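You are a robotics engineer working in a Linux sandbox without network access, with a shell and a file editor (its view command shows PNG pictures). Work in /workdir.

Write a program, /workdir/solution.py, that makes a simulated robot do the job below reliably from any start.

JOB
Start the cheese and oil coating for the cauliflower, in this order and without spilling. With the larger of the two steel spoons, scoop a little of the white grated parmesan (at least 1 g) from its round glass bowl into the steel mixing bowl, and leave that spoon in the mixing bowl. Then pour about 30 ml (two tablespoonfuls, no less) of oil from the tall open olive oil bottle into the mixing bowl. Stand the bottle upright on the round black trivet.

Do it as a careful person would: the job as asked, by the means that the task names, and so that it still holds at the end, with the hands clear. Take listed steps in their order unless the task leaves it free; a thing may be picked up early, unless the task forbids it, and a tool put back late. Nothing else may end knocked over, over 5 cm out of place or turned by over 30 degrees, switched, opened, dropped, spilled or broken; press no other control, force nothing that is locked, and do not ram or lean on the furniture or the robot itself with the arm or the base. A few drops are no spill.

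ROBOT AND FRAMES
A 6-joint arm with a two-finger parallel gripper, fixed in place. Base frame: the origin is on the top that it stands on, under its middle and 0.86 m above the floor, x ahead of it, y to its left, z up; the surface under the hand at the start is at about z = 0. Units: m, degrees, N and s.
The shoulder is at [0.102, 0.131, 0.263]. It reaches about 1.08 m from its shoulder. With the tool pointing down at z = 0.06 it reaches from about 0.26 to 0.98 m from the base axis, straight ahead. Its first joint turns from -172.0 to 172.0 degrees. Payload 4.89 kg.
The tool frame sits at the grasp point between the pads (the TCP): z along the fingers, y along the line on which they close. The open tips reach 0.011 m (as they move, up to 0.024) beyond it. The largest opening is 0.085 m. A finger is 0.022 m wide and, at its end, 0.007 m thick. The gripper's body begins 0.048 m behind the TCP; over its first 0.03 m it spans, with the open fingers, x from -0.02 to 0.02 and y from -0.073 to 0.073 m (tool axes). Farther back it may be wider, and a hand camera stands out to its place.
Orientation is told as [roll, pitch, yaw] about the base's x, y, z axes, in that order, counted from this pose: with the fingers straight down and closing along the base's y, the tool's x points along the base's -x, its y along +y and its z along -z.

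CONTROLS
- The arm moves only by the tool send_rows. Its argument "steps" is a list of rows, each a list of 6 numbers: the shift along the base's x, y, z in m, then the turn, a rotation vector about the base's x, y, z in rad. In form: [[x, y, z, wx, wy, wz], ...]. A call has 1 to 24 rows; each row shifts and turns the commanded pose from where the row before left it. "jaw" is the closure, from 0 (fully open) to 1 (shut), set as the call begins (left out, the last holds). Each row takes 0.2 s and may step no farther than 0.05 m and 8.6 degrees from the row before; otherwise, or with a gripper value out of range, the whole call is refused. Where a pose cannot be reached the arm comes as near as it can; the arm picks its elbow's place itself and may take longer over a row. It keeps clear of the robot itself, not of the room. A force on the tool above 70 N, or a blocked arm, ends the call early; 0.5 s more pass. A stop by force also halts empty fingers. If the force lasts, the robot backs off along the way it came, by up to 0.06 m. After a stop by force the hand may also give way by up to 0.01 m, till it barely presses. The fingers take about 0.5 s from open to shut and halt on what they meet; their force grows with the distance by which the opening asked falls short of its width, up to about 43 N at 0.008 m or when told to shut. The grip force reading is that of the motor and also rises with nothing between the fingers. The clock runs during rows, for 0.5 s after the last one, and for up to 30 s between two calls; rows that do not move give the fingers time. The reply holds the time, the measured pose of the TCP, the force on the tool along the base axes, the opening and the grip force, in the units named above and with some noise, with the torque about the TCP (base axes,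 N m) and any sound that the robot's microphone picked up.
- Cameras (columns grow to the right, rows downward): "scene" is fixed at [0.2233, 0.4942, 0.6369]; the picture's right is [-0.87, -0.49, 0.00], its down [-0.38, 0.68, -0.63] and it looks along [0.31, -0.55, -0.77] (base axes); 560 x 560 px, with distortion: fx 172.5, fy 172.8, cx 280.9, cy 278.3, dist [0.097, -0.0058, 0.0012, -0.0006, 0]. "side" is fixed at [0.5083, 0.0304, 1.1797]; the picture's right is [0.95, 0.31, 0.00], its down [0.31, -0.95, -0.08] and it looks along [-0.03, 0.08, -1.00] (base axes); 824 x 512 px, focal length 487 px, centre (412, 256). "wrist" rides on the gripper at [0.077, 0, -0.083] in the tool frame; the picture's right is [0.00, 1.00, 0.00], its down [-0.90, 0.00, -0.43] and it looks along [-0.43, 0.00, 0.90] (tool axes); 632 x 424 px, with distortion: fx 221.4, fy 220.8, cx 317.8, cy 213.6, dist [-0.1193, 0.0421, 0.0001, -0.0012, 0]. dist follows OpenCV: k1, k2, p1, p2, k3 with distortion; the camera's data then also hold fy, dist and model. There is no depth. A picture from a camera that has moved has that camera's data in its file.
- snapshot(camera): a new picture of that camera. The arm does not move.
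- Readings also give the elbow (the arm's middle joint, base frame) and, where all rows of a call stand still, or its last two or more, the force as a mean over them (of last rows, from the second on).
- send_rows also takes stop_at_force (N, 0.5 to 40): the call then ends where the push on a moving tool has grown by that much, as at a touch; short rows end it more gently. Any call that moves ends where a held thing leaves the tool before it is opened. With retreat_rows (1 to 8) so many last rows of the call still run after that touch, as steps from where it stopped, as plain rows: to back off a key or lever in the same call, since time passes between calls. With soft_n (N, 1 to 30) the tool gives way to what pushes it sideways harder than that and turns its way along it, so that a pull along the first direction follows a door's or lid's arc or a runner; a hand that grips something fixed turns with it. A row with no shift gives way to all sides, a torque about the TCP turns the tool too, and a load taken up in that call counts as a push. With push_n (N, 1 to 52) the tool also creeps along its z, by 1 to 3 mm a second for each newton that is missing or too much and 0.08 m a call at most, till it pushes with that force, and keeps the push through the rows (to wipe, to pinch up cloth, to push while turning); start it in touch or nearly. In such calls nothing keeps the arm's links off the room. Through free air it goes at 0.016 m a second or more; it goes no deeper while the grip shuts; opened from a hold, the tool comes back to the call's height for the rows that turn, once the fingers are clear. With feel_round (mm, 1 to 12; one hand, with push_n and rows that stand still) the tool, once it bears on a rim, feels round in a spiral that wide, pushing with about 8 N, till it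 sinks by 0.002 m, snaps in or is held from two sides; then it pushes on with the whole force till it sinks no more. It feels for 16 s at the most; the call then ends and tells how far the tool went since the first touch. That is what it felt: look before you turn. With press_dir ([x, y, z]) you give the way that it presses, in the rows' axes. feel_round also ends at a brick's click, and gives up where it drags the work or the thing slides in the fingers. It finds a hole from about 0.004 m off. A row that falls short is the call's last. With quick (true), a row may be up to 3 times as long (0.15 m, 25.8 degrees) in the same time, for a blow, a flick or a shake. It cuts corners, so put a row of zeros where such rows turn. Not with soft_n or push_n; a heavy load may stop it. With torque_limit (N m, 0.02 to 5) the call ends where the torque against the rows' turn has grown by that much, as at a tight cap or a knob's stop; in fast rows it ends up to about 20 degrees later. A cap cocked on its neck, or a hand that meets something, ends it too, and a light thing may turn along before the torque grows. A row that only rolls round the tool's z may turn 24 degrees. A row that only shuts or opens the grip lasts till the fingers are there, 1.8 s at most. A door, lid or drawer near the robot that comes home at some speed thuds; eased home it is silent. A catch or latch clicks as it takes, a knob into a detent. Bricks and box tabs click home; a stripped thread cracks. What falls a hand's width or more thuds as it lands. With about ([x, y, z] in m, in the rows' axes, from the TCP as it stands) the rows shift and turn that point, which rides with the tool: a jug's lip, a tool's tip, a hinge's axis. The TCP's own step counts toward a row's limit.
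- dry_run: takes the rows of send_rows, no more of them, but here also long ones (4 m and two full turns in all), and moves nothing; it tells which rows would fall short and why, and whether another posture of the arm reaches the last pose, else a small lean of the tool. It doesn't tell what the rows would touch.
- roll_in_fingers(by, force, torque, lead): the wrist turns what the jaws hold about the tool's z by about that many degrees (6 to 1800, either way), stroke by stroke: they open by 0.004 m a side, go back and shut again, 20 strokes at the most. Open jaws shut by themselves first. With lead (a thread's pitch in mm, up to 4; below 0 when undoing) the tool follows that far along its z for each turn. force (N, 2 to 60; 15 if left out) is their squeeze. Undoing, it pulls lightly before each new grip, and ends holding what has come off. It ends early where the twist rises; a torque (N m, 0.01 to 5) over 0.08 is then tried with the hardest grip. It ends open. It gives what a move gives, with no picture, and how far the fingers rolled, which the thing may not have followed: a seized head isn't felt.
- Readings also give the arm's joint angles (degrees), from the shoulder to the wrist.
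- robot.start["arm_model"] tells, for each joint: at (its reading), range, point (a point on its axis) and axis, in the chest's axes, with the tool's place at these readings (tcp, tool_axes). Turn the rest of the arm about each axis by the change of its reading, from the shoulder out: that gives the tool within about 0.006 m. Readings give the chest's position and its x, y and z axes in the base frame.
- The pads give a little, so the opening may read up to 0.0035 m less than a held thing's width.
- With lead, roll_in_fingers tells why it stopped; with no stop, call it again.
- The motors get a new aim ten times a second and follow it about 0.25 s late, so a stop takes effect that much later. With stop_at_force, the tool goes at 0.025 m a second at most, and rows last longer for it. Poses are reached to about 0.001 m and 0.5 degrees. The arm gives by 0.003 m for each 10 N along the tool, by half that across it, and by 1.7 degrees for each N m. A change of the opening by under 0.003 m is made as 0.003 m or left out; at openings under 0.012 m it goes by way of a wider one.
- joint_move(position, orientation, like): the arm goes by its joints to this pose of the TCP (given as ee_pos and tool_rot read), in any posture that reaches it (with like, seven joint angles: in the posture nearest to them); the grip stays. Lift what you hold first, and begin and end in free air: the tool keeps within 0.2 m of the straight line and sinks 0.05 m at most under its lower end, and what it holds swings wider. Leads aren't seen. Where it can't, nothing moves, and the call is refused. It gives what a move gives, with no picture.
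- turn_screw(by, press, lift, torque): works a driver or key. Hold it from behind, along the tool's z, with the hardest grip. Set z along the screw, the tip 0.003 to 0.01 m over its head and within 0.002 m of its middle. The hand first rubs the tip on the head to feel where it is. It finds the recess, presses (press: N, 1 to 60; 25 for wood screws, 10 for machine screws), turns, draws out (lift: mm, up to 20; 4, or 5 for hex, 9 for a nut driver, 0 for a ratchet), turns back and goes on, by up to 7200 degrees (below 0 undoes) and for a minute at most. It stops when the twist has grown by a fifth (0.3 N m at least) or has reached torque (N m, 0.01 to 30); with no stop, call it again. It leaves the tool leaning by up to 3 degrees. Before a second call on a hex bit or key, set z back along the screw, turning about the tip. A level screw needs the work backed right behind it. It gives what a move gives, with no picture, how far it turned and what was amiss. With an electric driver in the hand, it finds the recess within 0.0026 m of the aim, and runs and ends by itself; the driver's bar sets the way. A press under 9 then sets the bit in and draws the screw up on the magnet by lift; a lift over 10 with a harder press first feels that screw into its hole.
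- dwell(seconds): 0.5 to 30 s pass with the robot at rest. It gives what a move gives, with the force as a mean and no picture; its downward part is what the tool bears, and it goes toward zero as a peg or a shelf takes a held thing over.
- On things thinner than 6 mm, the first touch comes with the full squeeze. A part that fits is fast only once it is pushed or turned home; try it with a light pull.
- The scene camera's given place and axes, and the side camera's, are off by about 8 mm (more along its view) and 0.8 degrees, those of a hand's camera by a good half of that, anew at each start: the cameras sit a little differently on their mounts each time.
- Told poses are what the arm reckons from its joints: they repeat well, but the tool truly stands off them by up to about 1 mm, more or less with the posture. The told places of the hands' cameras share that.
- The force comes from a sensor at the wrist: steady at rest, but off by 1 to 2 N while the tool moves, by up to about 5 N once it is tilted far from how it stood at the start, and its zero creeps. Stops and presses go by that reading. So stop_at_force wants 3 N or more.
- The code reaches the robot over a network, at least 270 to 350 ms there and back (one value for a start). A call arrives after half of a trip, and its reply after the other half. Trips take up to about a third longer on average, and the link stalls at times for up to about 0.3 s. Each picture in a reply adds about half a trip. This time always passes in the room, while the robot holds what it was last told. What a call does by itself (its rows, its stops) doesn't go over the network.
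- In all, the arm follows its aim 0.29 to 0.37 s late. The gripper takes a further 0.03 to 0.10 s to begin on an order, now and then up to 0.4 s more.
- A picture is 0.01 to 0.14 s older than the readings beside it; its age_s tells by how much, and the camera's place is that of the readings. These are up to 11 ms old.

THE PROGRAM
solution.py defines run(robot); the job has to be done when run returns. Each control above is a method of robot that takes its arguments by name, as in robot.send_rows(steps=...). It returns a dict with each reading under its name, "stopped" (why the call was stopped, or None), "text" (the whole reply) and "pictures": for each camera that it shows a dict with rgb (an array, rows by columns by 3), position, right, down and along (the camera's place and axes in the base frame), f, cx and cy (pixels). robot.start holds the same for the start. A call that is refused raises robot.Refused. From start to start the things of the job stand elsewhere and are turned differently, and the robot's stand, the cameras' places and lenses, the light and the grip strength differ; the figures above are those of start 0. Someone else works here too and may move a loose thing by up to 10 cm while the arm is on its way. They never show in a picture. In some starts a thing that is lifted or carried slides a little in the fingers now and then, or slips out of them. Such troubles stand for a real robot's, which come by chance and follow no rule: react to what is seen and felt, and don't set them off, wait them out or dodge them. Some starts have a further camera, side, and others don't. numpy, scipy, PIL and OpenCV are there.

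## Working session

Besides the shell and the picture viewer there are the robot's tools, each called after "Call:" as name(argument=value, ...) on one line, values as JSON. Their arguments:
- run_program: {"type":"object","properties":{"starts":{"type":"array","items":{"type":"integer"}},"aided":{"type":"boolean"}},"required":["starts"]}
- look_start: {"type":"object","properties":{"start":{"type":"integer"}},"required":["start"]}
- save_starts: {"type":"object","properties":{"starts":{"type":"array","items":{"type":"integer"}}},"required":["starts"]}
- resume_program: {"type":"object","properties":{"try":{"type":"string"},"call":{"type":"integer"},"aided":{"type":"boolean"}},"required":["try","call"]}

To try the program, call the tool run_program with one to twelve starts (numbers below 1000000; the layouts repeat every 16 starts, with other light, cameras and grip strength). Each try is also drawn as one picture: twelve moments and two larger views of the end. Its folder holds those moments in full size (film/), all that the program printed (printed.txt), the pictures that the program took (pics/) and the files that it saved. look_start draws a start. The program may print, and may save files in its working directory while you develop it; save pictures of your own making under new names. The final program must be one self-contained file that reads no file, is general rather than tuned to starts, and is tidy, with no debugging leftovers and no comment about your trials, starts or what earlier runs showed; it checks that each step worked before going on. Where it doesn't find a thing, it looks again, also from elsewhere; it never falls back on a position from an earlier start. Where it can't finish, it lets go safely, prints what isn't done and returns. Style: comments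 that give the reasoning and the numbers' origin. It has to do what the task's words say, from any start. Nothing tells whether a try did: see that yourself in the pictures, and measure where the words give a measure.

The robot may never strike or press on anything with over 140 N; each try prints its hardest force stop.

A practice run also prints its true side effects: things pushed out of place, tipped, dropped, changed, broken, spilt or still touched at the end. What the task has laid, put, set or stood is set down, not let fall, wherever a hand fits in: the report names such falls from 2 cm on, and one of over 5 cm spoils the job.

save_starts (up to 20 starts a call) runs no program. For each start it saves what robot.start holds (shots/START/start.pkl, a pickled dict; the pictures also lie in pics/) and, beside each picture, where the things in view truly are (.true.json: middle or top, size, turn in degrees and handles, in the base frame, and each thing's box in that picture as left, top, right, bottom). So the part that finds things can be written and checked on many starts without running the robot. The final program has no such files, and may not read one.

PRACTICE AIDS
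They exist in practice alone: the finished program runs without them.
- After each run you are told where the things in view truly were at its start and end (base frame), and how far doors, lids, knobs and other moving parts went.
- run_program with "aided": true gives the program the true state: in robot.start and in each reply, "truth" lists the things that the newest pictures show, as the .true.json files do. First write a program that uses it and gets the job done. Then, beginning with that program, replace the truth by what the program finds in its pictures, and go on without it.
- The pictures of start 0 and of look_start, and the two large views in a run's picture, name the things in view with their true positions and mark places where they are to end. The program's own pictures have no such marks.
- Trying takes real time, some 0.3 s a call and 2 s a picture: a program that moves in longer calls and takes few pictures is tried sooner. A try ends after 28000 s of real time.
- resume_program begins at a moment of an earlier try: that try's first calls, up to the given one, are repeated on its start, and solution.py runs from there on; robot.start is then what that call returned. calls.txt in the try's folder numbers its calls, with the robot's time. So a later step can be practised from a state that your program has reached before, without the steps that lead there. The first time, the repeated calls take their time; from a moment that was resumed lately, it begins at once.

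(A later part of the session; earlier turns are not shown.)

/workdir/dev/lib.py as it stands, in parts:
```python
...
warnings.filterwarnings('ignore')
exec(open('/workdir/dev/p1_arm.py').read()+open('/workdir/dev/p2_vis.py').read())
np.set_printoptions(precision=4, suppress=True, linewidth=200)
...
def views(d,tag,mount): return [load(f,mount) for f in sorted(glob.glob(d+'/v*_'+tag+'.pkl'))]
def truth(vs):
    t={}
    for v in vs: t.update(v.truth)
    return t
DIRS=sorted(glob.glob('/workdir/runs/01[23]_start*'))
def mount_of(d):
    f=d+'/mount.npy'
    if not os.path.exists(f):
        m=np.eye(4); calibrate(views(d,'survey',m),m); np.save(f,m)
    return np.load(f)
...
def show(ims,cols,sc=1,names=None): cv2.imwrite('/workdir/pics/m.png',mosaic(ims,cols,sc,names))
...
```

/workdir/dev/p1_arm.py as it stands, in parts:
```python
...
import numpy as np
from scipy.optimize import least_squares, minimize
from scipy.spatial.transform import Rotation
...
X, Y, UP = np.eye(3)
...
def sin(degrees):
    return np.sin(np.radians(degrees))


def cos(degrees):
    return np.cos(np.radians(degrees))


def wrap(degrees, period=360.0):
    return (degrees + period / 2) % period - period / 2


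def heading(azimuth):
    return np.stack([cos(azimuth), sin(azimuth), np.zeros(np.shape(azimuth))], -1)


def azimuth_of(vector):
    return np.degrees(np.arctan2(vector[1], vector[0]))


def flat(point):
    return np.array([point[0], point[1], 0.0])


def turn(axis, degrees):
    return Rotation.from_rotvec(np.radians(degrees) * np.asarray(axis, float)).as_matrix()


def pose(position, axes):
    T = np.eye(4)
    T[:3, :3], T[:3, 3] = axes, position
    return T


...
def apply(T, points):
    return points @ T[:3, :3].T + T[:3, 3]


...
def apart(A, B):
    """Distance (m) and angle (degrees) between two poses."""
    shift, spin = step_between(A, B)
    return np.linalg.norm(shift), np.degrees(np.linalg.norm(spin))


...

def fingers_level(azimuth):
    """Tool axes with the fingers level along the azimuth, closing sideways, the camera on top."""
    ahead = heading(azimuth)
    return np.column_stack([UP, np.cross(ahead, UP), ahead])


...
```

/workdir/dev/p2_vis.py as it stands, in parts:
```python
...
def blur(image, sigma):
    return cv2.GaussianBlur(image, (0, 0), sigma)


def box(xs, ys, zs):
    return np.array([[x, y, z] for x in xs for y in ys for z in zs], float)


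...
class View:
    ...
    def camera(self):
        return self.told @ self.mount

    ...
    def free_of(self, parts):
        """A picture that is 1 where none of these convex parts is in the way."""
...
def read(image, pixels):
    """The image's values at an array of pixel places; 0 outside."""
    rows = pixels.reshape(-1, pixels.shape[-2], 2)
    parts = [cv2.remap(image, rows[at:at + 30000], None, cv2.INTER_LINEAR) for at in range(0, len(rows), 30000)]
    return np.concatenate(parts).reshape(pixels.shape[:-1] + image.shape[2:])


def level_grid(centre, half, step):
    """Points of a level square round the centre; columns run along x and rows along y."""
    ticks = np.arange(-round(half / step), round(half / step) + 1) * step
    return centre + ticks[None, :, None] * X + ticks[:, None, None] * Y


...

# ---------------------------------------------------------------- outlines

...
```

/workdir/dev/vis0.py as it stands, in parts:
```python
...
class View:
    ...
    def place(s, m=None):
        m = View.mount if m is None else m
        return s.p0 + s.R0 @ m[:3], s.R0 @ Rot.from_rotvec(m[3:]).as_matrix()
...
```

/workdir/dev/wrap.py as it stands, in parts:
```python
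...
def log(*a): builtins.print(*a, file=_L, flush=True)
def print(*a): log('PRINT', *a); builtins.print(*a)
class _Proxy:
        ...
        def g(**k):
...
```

View /workdir/pics/m.png

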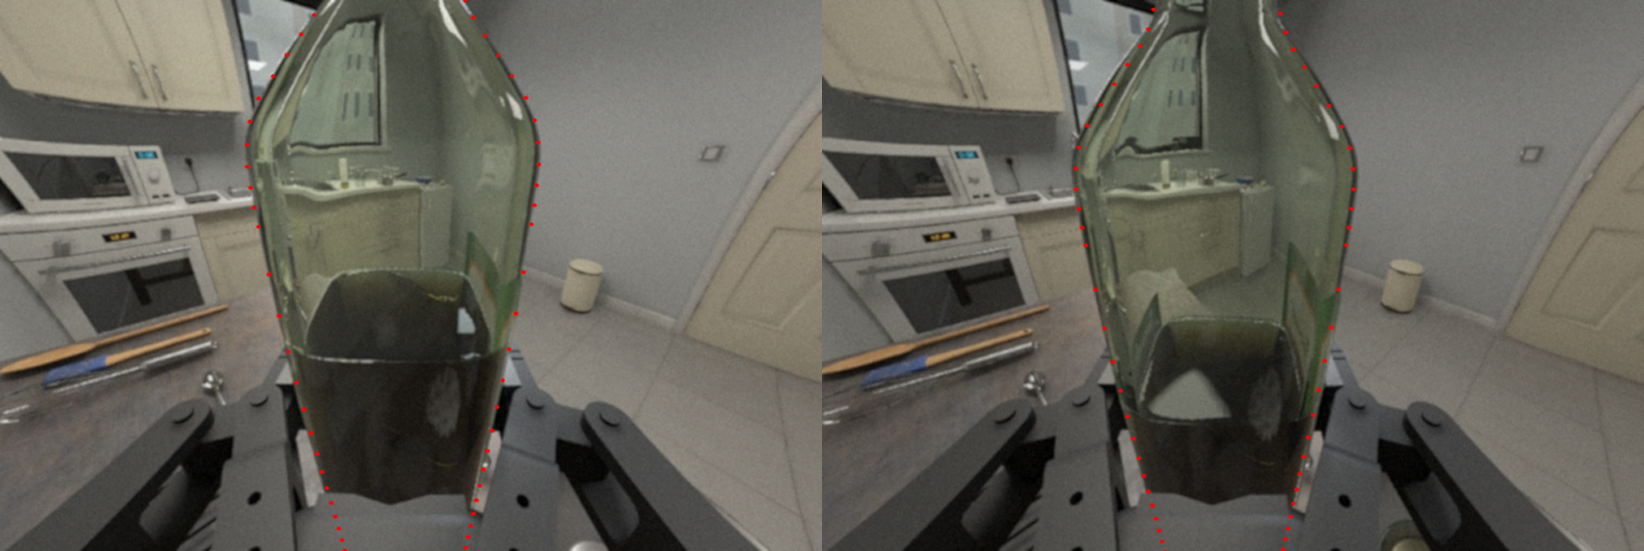

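```bash
cd /workdir/dev; cp p2_vis.py p2_old.py; python3 - <<'E'
s=open('p2_vis.py').read()
i=s.index("# ---------------------------------------------------------------- outlines")
s=s[:i]+'''# ---------------------------------------------------------------- the things' shapes

def strokes(points, length):
    """A polyline cut into even strokes of about that length: an array [stroke, end, xyz]."""
    way = np.concatenate([[0], np.cumsum(np.linalg.norm(np.diff(points, axis=0), axis=1))])
    marks = np.linspace(0, way[-1], max(2, round(way[-1] / length) + 1))
    points = np.column_stack([np.interp(marks, way, column) for column in points.T])
    return np.stack([points[:-1], points[1:]], 1)


def ring(radius, height):
    return strokes(radius * heading(np.linspace(0, 360, 91)) + height * UP, radius / 10)


# All sizes are measured in close pictures of the things. Each thing's origin is on the table under its middle.
BOWL_RADIUS, BOWL_HEIGHT = 0.080, 0.078
GLASS_RADIUS, GLASS_HEIGHT, HEAP_RADIUS, HEAP_HEIGHT = 0.053, 0.044, 0.038, 0.022
TRIVET_RADIUS, TRIVET_HEIGHT = 0.090, 0.018
CAULIFLOWER_RADIUS, CAULIFLOWER_HEIGHT = 0.085, 0.11
RIMS = {'mixing bowl': ring(BOWL_RADIUS, BOWL_HEIGHT),
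        'parmesan': np.vstack([ring(GLASS_RADIUS - 0.001, GLASS_HEIGHT), ring(HEAP_RADIUS, HEAP_HEIGHT)]),
        'trivet': ring(TRIVET_RADIUS - 0.001, TRIVET_HEIGHT - 0.002)}

# The large spoon as it lies, handle to tip: place along it, half width, height of the edge.
# The teaspoon is a quarter shorter, so this outline does not fit it.
SPOON_EDGE = np.array([[-95, 0, 2], [-93, 4, 2], [-86, 6.4, 2], [-50, 5.4, 4], [-20, 4, 9], [10, 2.6, 15],
                       [30, 2.5, 15], [34, 6, 13], [40, 12, 12], [50, 17.5, 11], [62, 19.5, 11],
                       [74, 18, 11], [86, 12, 12], [93, 5, 12], [95, 0, 12]]) / 1000
SPOON = strokes(np.vstack([SPOON_EDGE, SPOON_EDGE[-2::-1] * [1, -1, 1]]), 0.004)
SPOON_HANDLE, SPOON_BOWL = SPOON[SPOON[:, 0, 0] < 0.03], SPOON[SPOON[:, 0, 0] >= 0.03]
SPOON_TIP = SPOON_EDGE[-1]
# No edges are expected 13 mm beside the spoon or in line with it; ribs and long edges fail that.
ROUND_SPOON = np.vstack([strokes(SPOON_EDGE[2:-2] * [1, side, 1] + side * 0.013 * Y, 0.008) for side in (-1, 1)]
                        + [strokes(np.array([[0.105, side, 0], [0.135, side, 0]]) * [end, 0.004, 1], 0.008)
                           for side in (-1, 1) for end in (-1, 1)])

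# The bottle, foot to mouth: height, half width across the flats, radius of the corners.
BOTTLE_SHAPE = np.array([[4, 29.7, 11], [186, 29.7, 11], [194, 29.4, 11], [202, 27.6, 11], [212, 21.9, 12],
                         [222, 16.6, 15], [230, 13.8, 13.8], [286, 13.8, 13.8]]) / 1000
BOTTLE_WIDTH, BOTTLE_HEIGHT, BOTTLE_WALL = 0.061, 0.288, 0.0023
LABELS = {1: (0.026, 0.167), -1: (0.022, 0.147)}      # half width and top of the front (+x) and the back label


def on_spoon(along):
    """The point of the spoon's midline at that place."""
    return np.array([along, 0, np.interp(along, SPOON_EDGE[:, 0], SPOON_EDGE[:, 2])])


def spoon_at(centre, azimuth, ahead, height, pitch):
    """The spoon's pose with its tip that far ahead of the centre and that high, pitched tip down."""
    axes = turn(UP, azimuth) @ turn(Y, pitch)
    return pose(flat(centre) + ahead * heading(azimuth) + height * UP - axes @ SPOON_TIP, axes)


def bottle_section(height, normal, inset=0.0):
    """The point of the bottle's rounded square at a height where its wall faces that way (radians)."""
    half, corner = (np.interp(height, BOTTLE_SHAPE[:, 0], BOTTLE_SHAPE[:, k]) - inset for k in (1, 2))
    return np.stack(np.broadcast_arrays(*[(half - corner) * np.sign(part) + corner * part
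                                          for part in (np.cos(normal), np.sin(normal))], height), -1)


def bottle_outline(view, poses):
    """The bottle's two side contours as this view sees them, for each pose."""
    heights = np.concatenate([np.arange(4, 180, 11), np.arange(180, 236, 3), np.arange(236, 287, 8)]) / 1000
    eye = np.einsum('nji,nj->ni', poses[:, :3, :3], view.camera[:3, 3] - poses[:, :3, 3])[:, None]
    bearing, distance = np.arctan2(eye[..., 1], eye[..., 0]), np.hypot(eye[..., 0], eye[..., 1])
    sides = []
    for side in (-1, 1):
        normal = bearing + side * np.pi / 2 + 0 * heights
        for _ in range(3):                    # the contour lies where the wall's tangent plane meets the eye
            facing = np.stack([np.cos(normal), np.sin(normal), 0 * normal], -1)
            low, high = ((bottle_section(heights + by, normal) * facing).sum(-1) for by in (-0.003, 0.003))
            reach = (low + high) / 2 + (high - low) / 0.006 * (eye[..., 2] - heights)
            normal = bearing + side * np.arccos(np.clip(reach / distance, -1, 1))
        contour = bottle_section(heights, normal)
        sides.append(np.stack([contour[:, :-1], contour[:, 1:]], 2))
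    return np.einsum('nij,nsej->nsei', poses[:, :3, :3], np.concatenate(sides, 1)) + poses[:, None, None, :3, 3]


# What each thing blocks of the picture when it is held (convex parts), and balls that wrap it.
HIDES = {'spoon': [box((-0.095, 0.035), (-0.007, 0.007), (0, 0.016)), SPOON_BOWL[::3, 0] * [1.05, 1.15, 1.3]],
         'bottle': [bottle_section(np.array(heights)[:, None], np.radians(np.arange(15, 360, 30))).reshape(-1, 3)
                    for heights in ((0.0, 0.19, 0.202, 0.228), (0.228, BOTTLE_HEIGHT))]}
WRAPS = {'spoon': np.array([[*on_spoon(along), 0.012 if along < 0.04 else 0.02]
                            for along in (-0.088, -0.06, -0.035, -0.01, 0.02, 0.05, 0.078)]),
         'bottle': np.array([[0, 0, height, radius] for height, radius in (
             (0.025, 0.04), (0.07, 0.04), (0.11, 0.04), (0.15, 0.04), (0.19, 0.036), (0.225, 0.022), (0.255, 0.017),
             (0.28, 0.017))])}


# ---------------------------------------------------------------- matching shapes to pictures

FAINT = 0.03                                  # slope of the log brightness per pixel that wood grain reaches


def edge_match(view, outline):
    """For each stroke, how well an edge of the picture runs along it (-1 to 1), and whether it is seen."""
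    ends = view.pixels(outline)
    middle, along = ends.mean(-2), ends[..., 1, :] - ends[..., 0, :]
    along /= np.linalg.norm(along, axis=-1, keepdims=True) + 1e-6
    slope = read(view.slopes, middle)
    across = slope[..., 0] * along[..., 1] - slope[..., 1] * along[..., 0]
    lengthwise = (slope * along).sum(-1)
    return (np.abs(across) - np.abs(lengthwise)) / (np.hypot(across, lengthwise) + 2 * FAINT), read(view.free, middle)


def outline_score(views, outline, enough=0.6):
    """Mean edge match of outlines [..., stroke, end, xyz], which may be given as a function of the view.

    It is cut where less than enough of an outline shows, for a mostly hidden one proves little.
    """
    total = seen = 0
    for view in views:
        match, free = edge_match(view, outline(view) if callable(outline) else outline)
        total, seen = total + (match * free).mean(-1), seen + free.mean(-1)
    return total / np.maximum(seen, enough)


def poses_of(rows):
    """Poses for rows of x, y, z, azimuth, pitch and roll."""
    T = np.tile(np.eye(4), (len(rows), 1, 1))
    T[:, :3, :3], T[:, :3, 3] = Rotation.from_euler('ZYX', rows[:, 3:], degrees=True).as_matrix(), rows[:, :3]
    return T


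def placed(poses, outline):
    return np.einsum('nij,sej->nsei', poses[:, :3, :3], outline) + poses[:, None, None, :3, 3]


def fit(score, start, slack, pivot=(0, 0, 0), rounds=9):
    """The pose near start with the best score, and that score. The score takes many poses at once.

    Slack gives the likely shifts (m) and turns about the pivot (degrees) in the thing's own axes.
    Each round tries a cloud of poses and shrinks it, so that near false peaks are passed over.
    """
    random = np.random.default_rng(0)
    best, spread, pivot = np.zeros(6), np.array(slack, float), pose(pivot, np.eye(3))
    for _ in range(rounds):
        rows = best + spread * np.vstack([np.zeros(6), random.normal(size=(40 * np.count_nonzero(slack), 6))])
        poses = start @ pivot @ poses_of(rows) @ np.linalg.inv(pivot)
        scores = score(poses)
        best, spread = rows[np.argmax(scores)], 0.68 * spread
    return poses[np.argmax(scores)], scores.max()


def best_of(hits):
    return max(hits, key=lambda hit: hit[1])


def from_above(views, grid, measure):
    """Mean over the views of measure(view, pixels) on a level grid. Near, steep views count most."""
    total = weight = 0
    for view in views:
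        pixels, offset = view.pixels(grid), view.camera[:3, 3] - grid
        sharpness = offset[..., 2] / (offset * offset).sum(-1)        # pixels per metre, but for a factor
        steep = np.hypot(offset[..., 0], offset[..., 1]) < 2 * offset[..., 2]
        share = read(view.free, pixels) * steep * sharpness ** 2
        total, weight = total + share * measure(view, pixels), weight + share
    return total / np.maximum(weight, 1e-6)


def edge_direction(view, pixels):
    """Edges as complex numbers with twice their angle, so that dark-to-light equals light-to-dark."""
    down, right = np.gradient(blur(read(view.grey, pixels), 0.8))
    slope = right + 1j * down
    return slope ** 2 / (np.abs(slope) ** 2 + FAINT ** 2)


def whiteness(view, pixels):
    """1 for white food, 0 for what is less than half as bright in its weakest colour."""
    white = max(np.percentile(view.rgb.min(2), 99.5), 170)
    return np.clip((read(view.rgb, pixels).min(-1) / white - 0.5) / 0.3, 0, 1)


def greenness(view, pixels):
    """Near 1 on the labels' deep green, 0 on oil and on the pale glass."""
    colour = np.log(read(view.rgb, pixels) + 10)
    return np.clip((colour[..., 1] - colour[..., [0, 2]].max(-1) - 0.1) / 0.15, 0, 1)


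def stands_out(view, pixels, step):
    """1 where the picture differs from the median colour round it: on small things, not along big edges."""
    colour = (45 * np.log(read(view.rgb, pixels) + 10)).astype(np.uint8)
    usual = cv2.medianBlur(colour, 2 * round(0.035 / step) + 1)
    return np.tanh(np.abs(colour - usual.astype(np.float32)).max(-1) / 45 / 0.2)


def gather(image, points, step, weights=1.0):
    """Weighted mean of a level grid's image over these points, with their origin at each cell."""
    cells = np.round(points[:, 1::-1] / step).astype(int)
    half = np.abs(cells).max()
    kernel = np.zeros((2 * half + 1,) * 2, np.float32)
    np.add.at(kernel, tuple(cells.T + half), weights / len(cells))
    return cv2.filter2D(image.astype(np.float32), -1, kernel, borderType=cv2.BORDER_CONSTANT)


def band(inner, outer):
    points = level_grid(np.zeros(3), outer, 0.001).reshape(-1, 3)
    radii = np.linalg.norm(points, axis=1)
    return points[(radii >= inner) & (radii <= outer)]


def outline_map(edges, outline, step):
    """How well the edge directions fit the outline with its origin at each cell."""
    along = outline[:, 1] - outline[:, 0]
    expected = -np.exp(2j * np.arctan2(along[:, 1], along[:, 0]))
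    return sum(gather(part(edges), outline.mean(1), step, part(expected)) for part in (np.real, np.imag))


def peaks(scores, count, spacing):
    """Row and column of the highest cells that lie at least spacing cells apart."""
    scores = scores.astype(np.float32)
    for _ in range(count):
        column, row = cv2.minMaxLoc(scores)[3]
        yield row, column
        cv2.circle(scores, (column, row), int(spacing), -1e9, -1)


def search_grid(centre, half, height, margin):
    step = float(np.clip(half / 100, 0.0015, 0.0025))     # about a pixel, in close and in far views
    return level_grid(flat(centre) + height * UP, half + margin, step), step


def standing(point, azimuth=0.0):
    return pose(flat(point), turn(UP, azimuth))


# ---------------------------------------------------------------- finding the things
# Each finder searches a square round a centre and returns the thing's pose and a score.

def fit_rim(views, name, near):
    return fit(lambda poses: outline_score(views, placed(poses, RIMS[name])), standing(near),
               [0.002, 0.002, 0, 0, 0, 0], rounds=6)


def find_bowl(views, centre, half):
    grid, step = search_grid(centre, half, BOWL_HEIGHT, BOWL_RADIUS)
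    scores = outline_map(from_above(views, grid, edge_direction), RIMS['mixing bowl'], step)
    return best_of(fit_rim(views, 'mixing bowl', grid[cell]) for cell in peaks(scores, 3, 0.03 / step))


def find_trivet(views, centre, half):
    """A ring whose inside is filled with parallel ribs."""
    grid, step = search_grid(centre, half, TRIVET_HEIGHT - 0.002, TRIVET_RADIUS)
    edges = from_above(views, grid, edge_direction)
    ribs = np.hypot(*(gather(part(edges), band(0, 0.07), step) for part in (np.real, np.imag)))
    cell = next(peaks(outline_map(edges, RIMS['trivet'], step) + np.minimum(ribs, 0.4), 1, 1))
    T, score = fit_rim(views, 'trivet', grid[cell])
    return T, score * min(1, ribs[cell] / 0.2)


def find_parmesan(views, centre, half):
    """A round white heap inside a glass rim. Salt, butter and timer are smaller or lack the rim."""
    grid, step = search_grid(centre, half, HEAP_HEIGHT, GLASS_RADIUS)
    white = from_above(views, grid, whiteness)
    heap = gather(white, band(0.6 * HEAP_RADIUS, 0.9 * HEAP_RADIUS), step) - gather(white, band(0.044, 0.055), step)
    fits = [(fit_rim(views, 'parmesan', grid[cell]), heap[cell]) for cell in peaks(heap, 4, 0.04 / step)]
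    return best_of((T, score * share) for (T, score), share in fits)


def find_cauliflower(views, centre, half):
    grid, step = search_grid(centre, half, 0.6 * CAULIFLOWER_HEIGHT, CAULIFLOWER_RADIUS)
    white = from_above(views, grid, whiteness)
    scores = gather(white, band(0, 0.065), step) - gather(white, band(0.085, 0.11), step)
    cell = next(peaks(scores, 1, 1))
    return standing(grid[cell]), scores[cell]


def spoon_score(views, poses):
    """The worse of handle and bowl counts most, for many things have a long edge or a round one."""
    handle, bowl, around = (outline_score(views, placed(poses, part)) for part in (SPOON_HANDLE, SPOON_BOWL, ROUND_SPOON))
    return (handle + bowl + np.minimum(handle, bowl)) / 3 - np.maximum(around, 0)


def lying_spoons(views, centre, half):
    """Where the large spoon may lie flat: poses and scores, best first."""
    grid, step = search_grid(centre, half, 0.009, SPOON_TIP[0])
    marks = from_above(views, grid, lambda view, pixels: stands_out(view, pixels, step))
    points = band(0, 0.12)
    outside = np.hypot(np.maximum(np.abs(points[:, 1]) - np.interp(points[:, 0], *SPOON_EDGE.T[:2]), 0),
                       np.maximum(np.abs(points[:, 0]) - SPOON_TIP[0], 0))
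    parts = [points[(outside == 0) & part] for part in (points[:, 0] < 0.03, points[:, 1] > 0.008, points[:, 1] < -0.008)]
    parts.append(points[(outside > 0.007) & (outside < 0.02)])
    best, azimuths = np.full(marks.shape, -1.0), np.zeros(marks.shape)
    for azimuth in range(0, 360, 4):
        handle, left, right, around = (gather(marks, part @ turn(UP, azimuth).T, step) for part in parts)
        scores = np.sqrt(np.abs(handle * np.minimum(left, right))) - 1.5 * around
        azimuths[scores > best] = azimuth
        best = np.maximum(best, scores)
    best[np.linalg.norm(grid, axis=2) > 1.05] = -1        # fingers that point down reach no farther
    hits = []
    for cell in peaks(best, 5, 0.03 / step):
        T, score = fit(lambda poses: spoon_score(views, poses), standing(grid[cell], azimuths[cell]),
                       [0.003, 0.003, 0, 2, 0, 0], rounds=7)
        hits.append((T, score + best[cell]))
    return sorted(hits, key=lambda hit: -hit[1])


def find_spoon(views, centre, half):
    return lying_spoons(views, centre, half)[0]


def dark_column(view, feet):
    """How much darker the picture is along upright lines over these feet than to both sides of them."""
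    aside = np.cross(feet - view.camera[:3, 3], UP)
    aside *= 0.055 / (np.linalg.norm(aside, axis=-1, keepdims=True) + 1e-6)
    darkness = cv2.erode(blur(np.log(view.rgb[..., [0, 2]].mean(2) + 10), 1), np.ones((3, 3)))    # wipes out the print
    total = seen = 0
    for height in np.linspace(0.02, 0.12, 6):
        pixels = [view.pixels(feet + height * UP + side * aside) for side in (-1, 0, 1)]
        left, middle, right = (read(darkness, place) for place in pixels)
        free = np.min([read(view.free, place) for place in pixels], 0)
        total, seen = total + free * np.clip(np.minimum(left, right) - middle, -0.2, 0.6), seen + free
    return total / 6, seen / 6


def fit_bottle(views, start, slack, pivot=(0, 0, 0), rounds=9):
    return fit(lambda poses: outline_score(views, lambda view: bottle_outline(view, poses)), start, slack, pivot, rounds)


def find_bottle(views, centre, half):
    """The standing bottle: a dark column of oil in all views, and the contours of its glass."""
    step = 0.008
    grid = level_grid(flat(centre), half, step)
    dark, seen = np.sum([dark_column(view, grid) for view in views], 0)
    scores = blur(dark / (seen + 0.5), 1)
    fits = [(fit_bottle(views, standing(grid[cell], azimuth), [0.006, 0.006, 0, 10, 0, 0]), scores[cell])
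            for cell in peaks(scores, 3, 0.06 / step) for azimuth in (0, 30, 60)]
    return best_of((T, score + darker) for (T, score), darker in fits)


# Each finder with the score that it must reach: about two thirds of what the true thing gets.
FINDERS = {'mixing bowl': (find_bowl, 0.38), 'parmesan': (find_parmesan, 0.2), 'trivet': (find_trivet, 0.3),
           'bottle': (find_bottle, 0.62), 'spoon': (find_spoon, 0.58)}


# ---------------------------------------------------------------- the oil

def facing_label(views, bottle):
    """The same pose, turned by quarter turns so that its x axis comes out of the front label."""
    wall = box([BOTTLE_WIDTH / 2], np.linspace(-0.018, 0.018, 13), np.linspace(0.02, 0.115, 20))
    turned = [bottle @ pose(np.zeros(3), turn(UP, 90 * quarter)) for quarter in range(4)]
    green, light, seen = np.zeros((3, 4))
    for quarter, T in enumerate(turned):
        for view in views:
            toward, pixels = flat(view.camera[:3, 3] - T[:3, 3]), view.pixels(apply(T, wall))
            share = read(view.free, pixels).mean() * max(toward @ T[:3, 0] / np.linalg.norm(toward) - 0.4, 0)
            green[quarter] += share * greenness(view, pixels).mean()
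            light[quarter] += share * (np.median(read(view.grey, pixels)) - np.median(view.grey) + 0.6)
            seen[quarter] += share
    # The front label is green, the back one white; oil is over 0.6 darker (in logs) than the room.
    green, light = green / (seen + 0.02), light / (seen + 0.02)
    return turned[np.argmax(green + np.roll(light, 2) - np.roll(np.abs(green), 1) - np.roll(np.abs(green), -1))], green, light


def surface_match(view, bottle, levels):
    """For each oil level: the summed edge match of the surface's rim, and how many of its strokes show."""
    rim = strokes(bottle_section(0.1, np.radians(np.arange(5, 370, 10)), BOTTLE_WALL) * [1, 1, 0], 0.002)
    rim = rim - (rim @ bottle[2, :3])[..., None] * UP / bottle[2, 2]                   # level in the room
    outline = apply(bottle, rim + levels[:, None, None, None] * UP)
    match, free = edge_match(view, outline)
    eye, pixels = apply(np.linalg.inv(bottle), view.camera[:3, 3]), view.pixels(outline.mean(-2))
    for side, (half, top) in LABELS.items():
        if side * eye[0] > BOTTLE_WIDTH / 2:
            label = box([side * BOTTLE_WIDTH / 2], (-half, half), (0.01, top))
            free = free * read(view.free_of([apply(bottle, label)]), pixels)
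    # An edge with green right under it belongs to a label that shows through the glass.
    label_edge = greenness(view, view.pixels(outline.mean(-2) - 0.0015 * UP))
    return (match * free * (1 - label_edge)).sum(-1), free.sum(-1)


def oil_level(sightings, lowest, highest):
    """The oil's height in the bottle and its score, from pairs of a view and the bottle's pose in it."""
    levels = np.arange(lowest, highest, 0.0001)
    match, seen = np.sum([surface_match(view, bottle, levels) for view, bottle in sightings], 0)
    scores = gaussian_filter1d(match / (seen + 15), 7)    # joins the two flanks of the bright meniscus
    return levels[np.argmax(scores)], scores.max()


class Oil:
    """How much the bottle holds and how it runs out, from its inner shape in slices."""

    # The stream in ml/s is RATE * (excess - HELD_BACK) ** POWER, where excess is the ml above the lip.
    RATE, HELD_BACK, POWER = 0.0167, 40.0, 1.3

    def __init__(self):
        cell, lip = 0.0005, 0.0105
        heights, across = np.meshgrid(np.arange(0.008, BOTTLE_HEIGHT, cell), np.arange(-0.03, 0.03, cell) + cell / 2,
                                      indexing='ij')
        half, corner = (np.interp(heights, BOTTLE_SHAPE[:, 0], BOTTLE_SHAPE[:, k]) - BOTTLE_WALL for k in (1, 2))
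        into_corner = np.maximum(np.abs(across) - half + corner, 0)
        widths = 2 * (half - corner + np.sqrt(np.maximum(corner ** 2 - into_corner ** 2, 0))) * (np.abs(across) < half)
        volumes = widths * cell ** 2 * 1e6
        self.levels, self.filled = heights[:, 0], np.cumsum(volumes.sum(1))
        self.tilts = np.arange(60, 100, 0.5)
        self.kept = np.array([volumes[(heights - BOTTLE_HEIGHT) * cos(tilt) < (across - lip) * sin(tilt)].sum()
                              for tilt in self.tilts])

    def volume(self, level):
        return np.interp(level, self.levels, self.filled)

    def level(self, volume):
        return np.interp(volume, self.filled, self.levels)

    def tilt_for(self, volume, excess):
        return np.interp(excess - volume, -self.kept, self.tilts)

    def run_out(self, volume, tilt):
        """Seconds and the ml that have left by then, at a steady tilt."""
        excess, gone = volume - np.interp(tilt, self.tilts, self.kept), np.arange(0, 60, 0.5)
        rates = self.RATE * np.maximum(excess - gone - self.HELD_BACK, 10) ** self.POWER
        return np.concatenate([[0], np.cumsum(0.5 / rates[:-1])]), gone
'''
open('p2_vis.py','w').write(s)
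s=open('p1_arm.py').read()
s=s.replace("from scipy.optimize import least_squares, minimize","from scipy.ndimage import gaussian_filter1d\nfrom scipy.optimize import least_squares")
s=s.replace('''def fingers_level(azimuth):
    """Tool axes with the fingers level along the azimuth, closing sideways, the camera on top."""
    ahead = heading(azimuth)
    return np.column_stack([UP, np.cross(ahead, UP), ahead])
''','''def fingers_level(azimuth, dip=0.0):
    """Tool axes with the fingers along the azimuth and dipped, closing sideways, the camera on top."""
    return turn(UP, azimuth) @ turn(Y, dip) @ np.column_stack([UP, -Y, X])
''')
open('p1_arm.py','w').write(s)
E
cat > t11.py <<'E'
from lib import *
for d in DIRS:
    m=mount_of(d); vb=views(d,'bottle',m); vg=views(d,'grasp',m); g=truth(vb)['olive oil bottle']
    T,s=find_bottle(vb,g['centre'],.05); T,gr,li=facing_label(vb,T)
    l,sc=oil_level([(v,T) for v in vb],.09,.195); l2,sc2=oil_level([(v,T) for v in vg],l-.004,l+.004)
    print('%s %.2f %.1f %.1f %s %s  %.1f %.2f | %.1f %.2f'%(d[-3:],s,np.linalg.norm(T[:3,3]-flat(g['centre']))*1000,wrap(azimuth_of(T[:3,0])-g['yaw']+90),np.round(gr,2),np.round(li,2),l*1e3,sc,l2*1e3,sc2),flush=True)
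o=Oil(); print(o.volume(.146),o.volume(.147),o.tilt_for(409,120),o.run_out(409,87)[0][::10])
E
python3 t11.py
```

```text
100 0.92 0.8 -1.2 [0.   0.62 0.   0.  ] [ 0.   -0.32 -0.15  0.  ]  169.9 0.28 | 172.3 0.29
101 0.94 0.6 -1.4 [0.   0.   0.   0.53] [ 0.    0.37 -0.36  0.28]  166.5 0.27 | 168.6 0.25
102 0.91 0.9 0.4 [0.   0.65 0.   0.  ] [ 0.   -0.28 -0.03  0.  ]  154.0 0.40 | 154.6 0.26
103 0.94 0.6 -2.7 [0.   0.   0.01 0.  ] [ 0.   -0.46  0.64  0.  ]  167.4 0.31 | 169.1 0.29
104 1.01 1.1 2.2 [0.   0.   0.56 0.  ] [ 0.    0.   -0.26 -0.04]  178.0 0.29 | 177.5 0.29
105 0.93 0.8 -1.9 [0.   0.   0.69 0.  ] [ 0.   -0.43 -0.15  0.12]  170.1 0.35 | 171.6 0.32
106 0.96 1.6 2.1 [0.   0.01 0.   0.  ] [-0.46  0.43  0.    0.  ]  151.8 0.35 | 152.9 0.34
107 0.97 0.7 -0.1 [0. 0. 0. 0.] [ 0.26 -0.36  0.    0.  ]  137.2 0.34 | 136.4 0.30
108 0.84 1.1 0.8 [0.   0.   0.68 0.  ] [ 0.    0.   -0.3  -0.07]  127.5 0.25 | 123.5 0.00
109 0.96 0.5 -0.4 [0.   0.   0.65 0.  ] [ 0.39 -0.36  0.18  0.  ]  157.0 0.25 | 158.3 0.27
110 0.96 1.3 -0.2 [0.15 0.   0.   0.  ] [ 0.04 -0.45  0.72  0.  ]  127.6 0.31 | 130.1 0.20
111 0.90 0.1 0.1 [0.   0.   0.   0.28] [ 0.    0.35 -0.38  0.19]  146.7 0.33 | 146.4 0.21
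112 1.01 0.1 -0.2 [0.   0.   0.55 0.  ] [ 0.41 -0.32  0.04  0.  ]  166.0 0.28 | 165.8 0.32
113 0.95 1.0 0.7 [0.   0.56 0.   0.  ] [-0.4  -0.18  0.07  0.  ]  152.4 0.41 | 152.6 0.37
114 0.97 1.2 2.4 [0.2 0.  0.  0. ] [ 0.05 -0.25  0.71  0.  ]  152.7 0.33 | 153.8 0.36
115 0.91 0.9 -0.9 [0. 0. 0. 0.] [ 0.   -0.43  0.48  0.  ]  144.4 0.40 | 144.4 0.27
408.03470182475695 410.9808007548996 86.96039804564349 [ 0.      1.0194  2.1291  3.3443  4.6841  6.1732  7.8436  9.7386 11.9177 14.4663 17.5119 21.2567]
```

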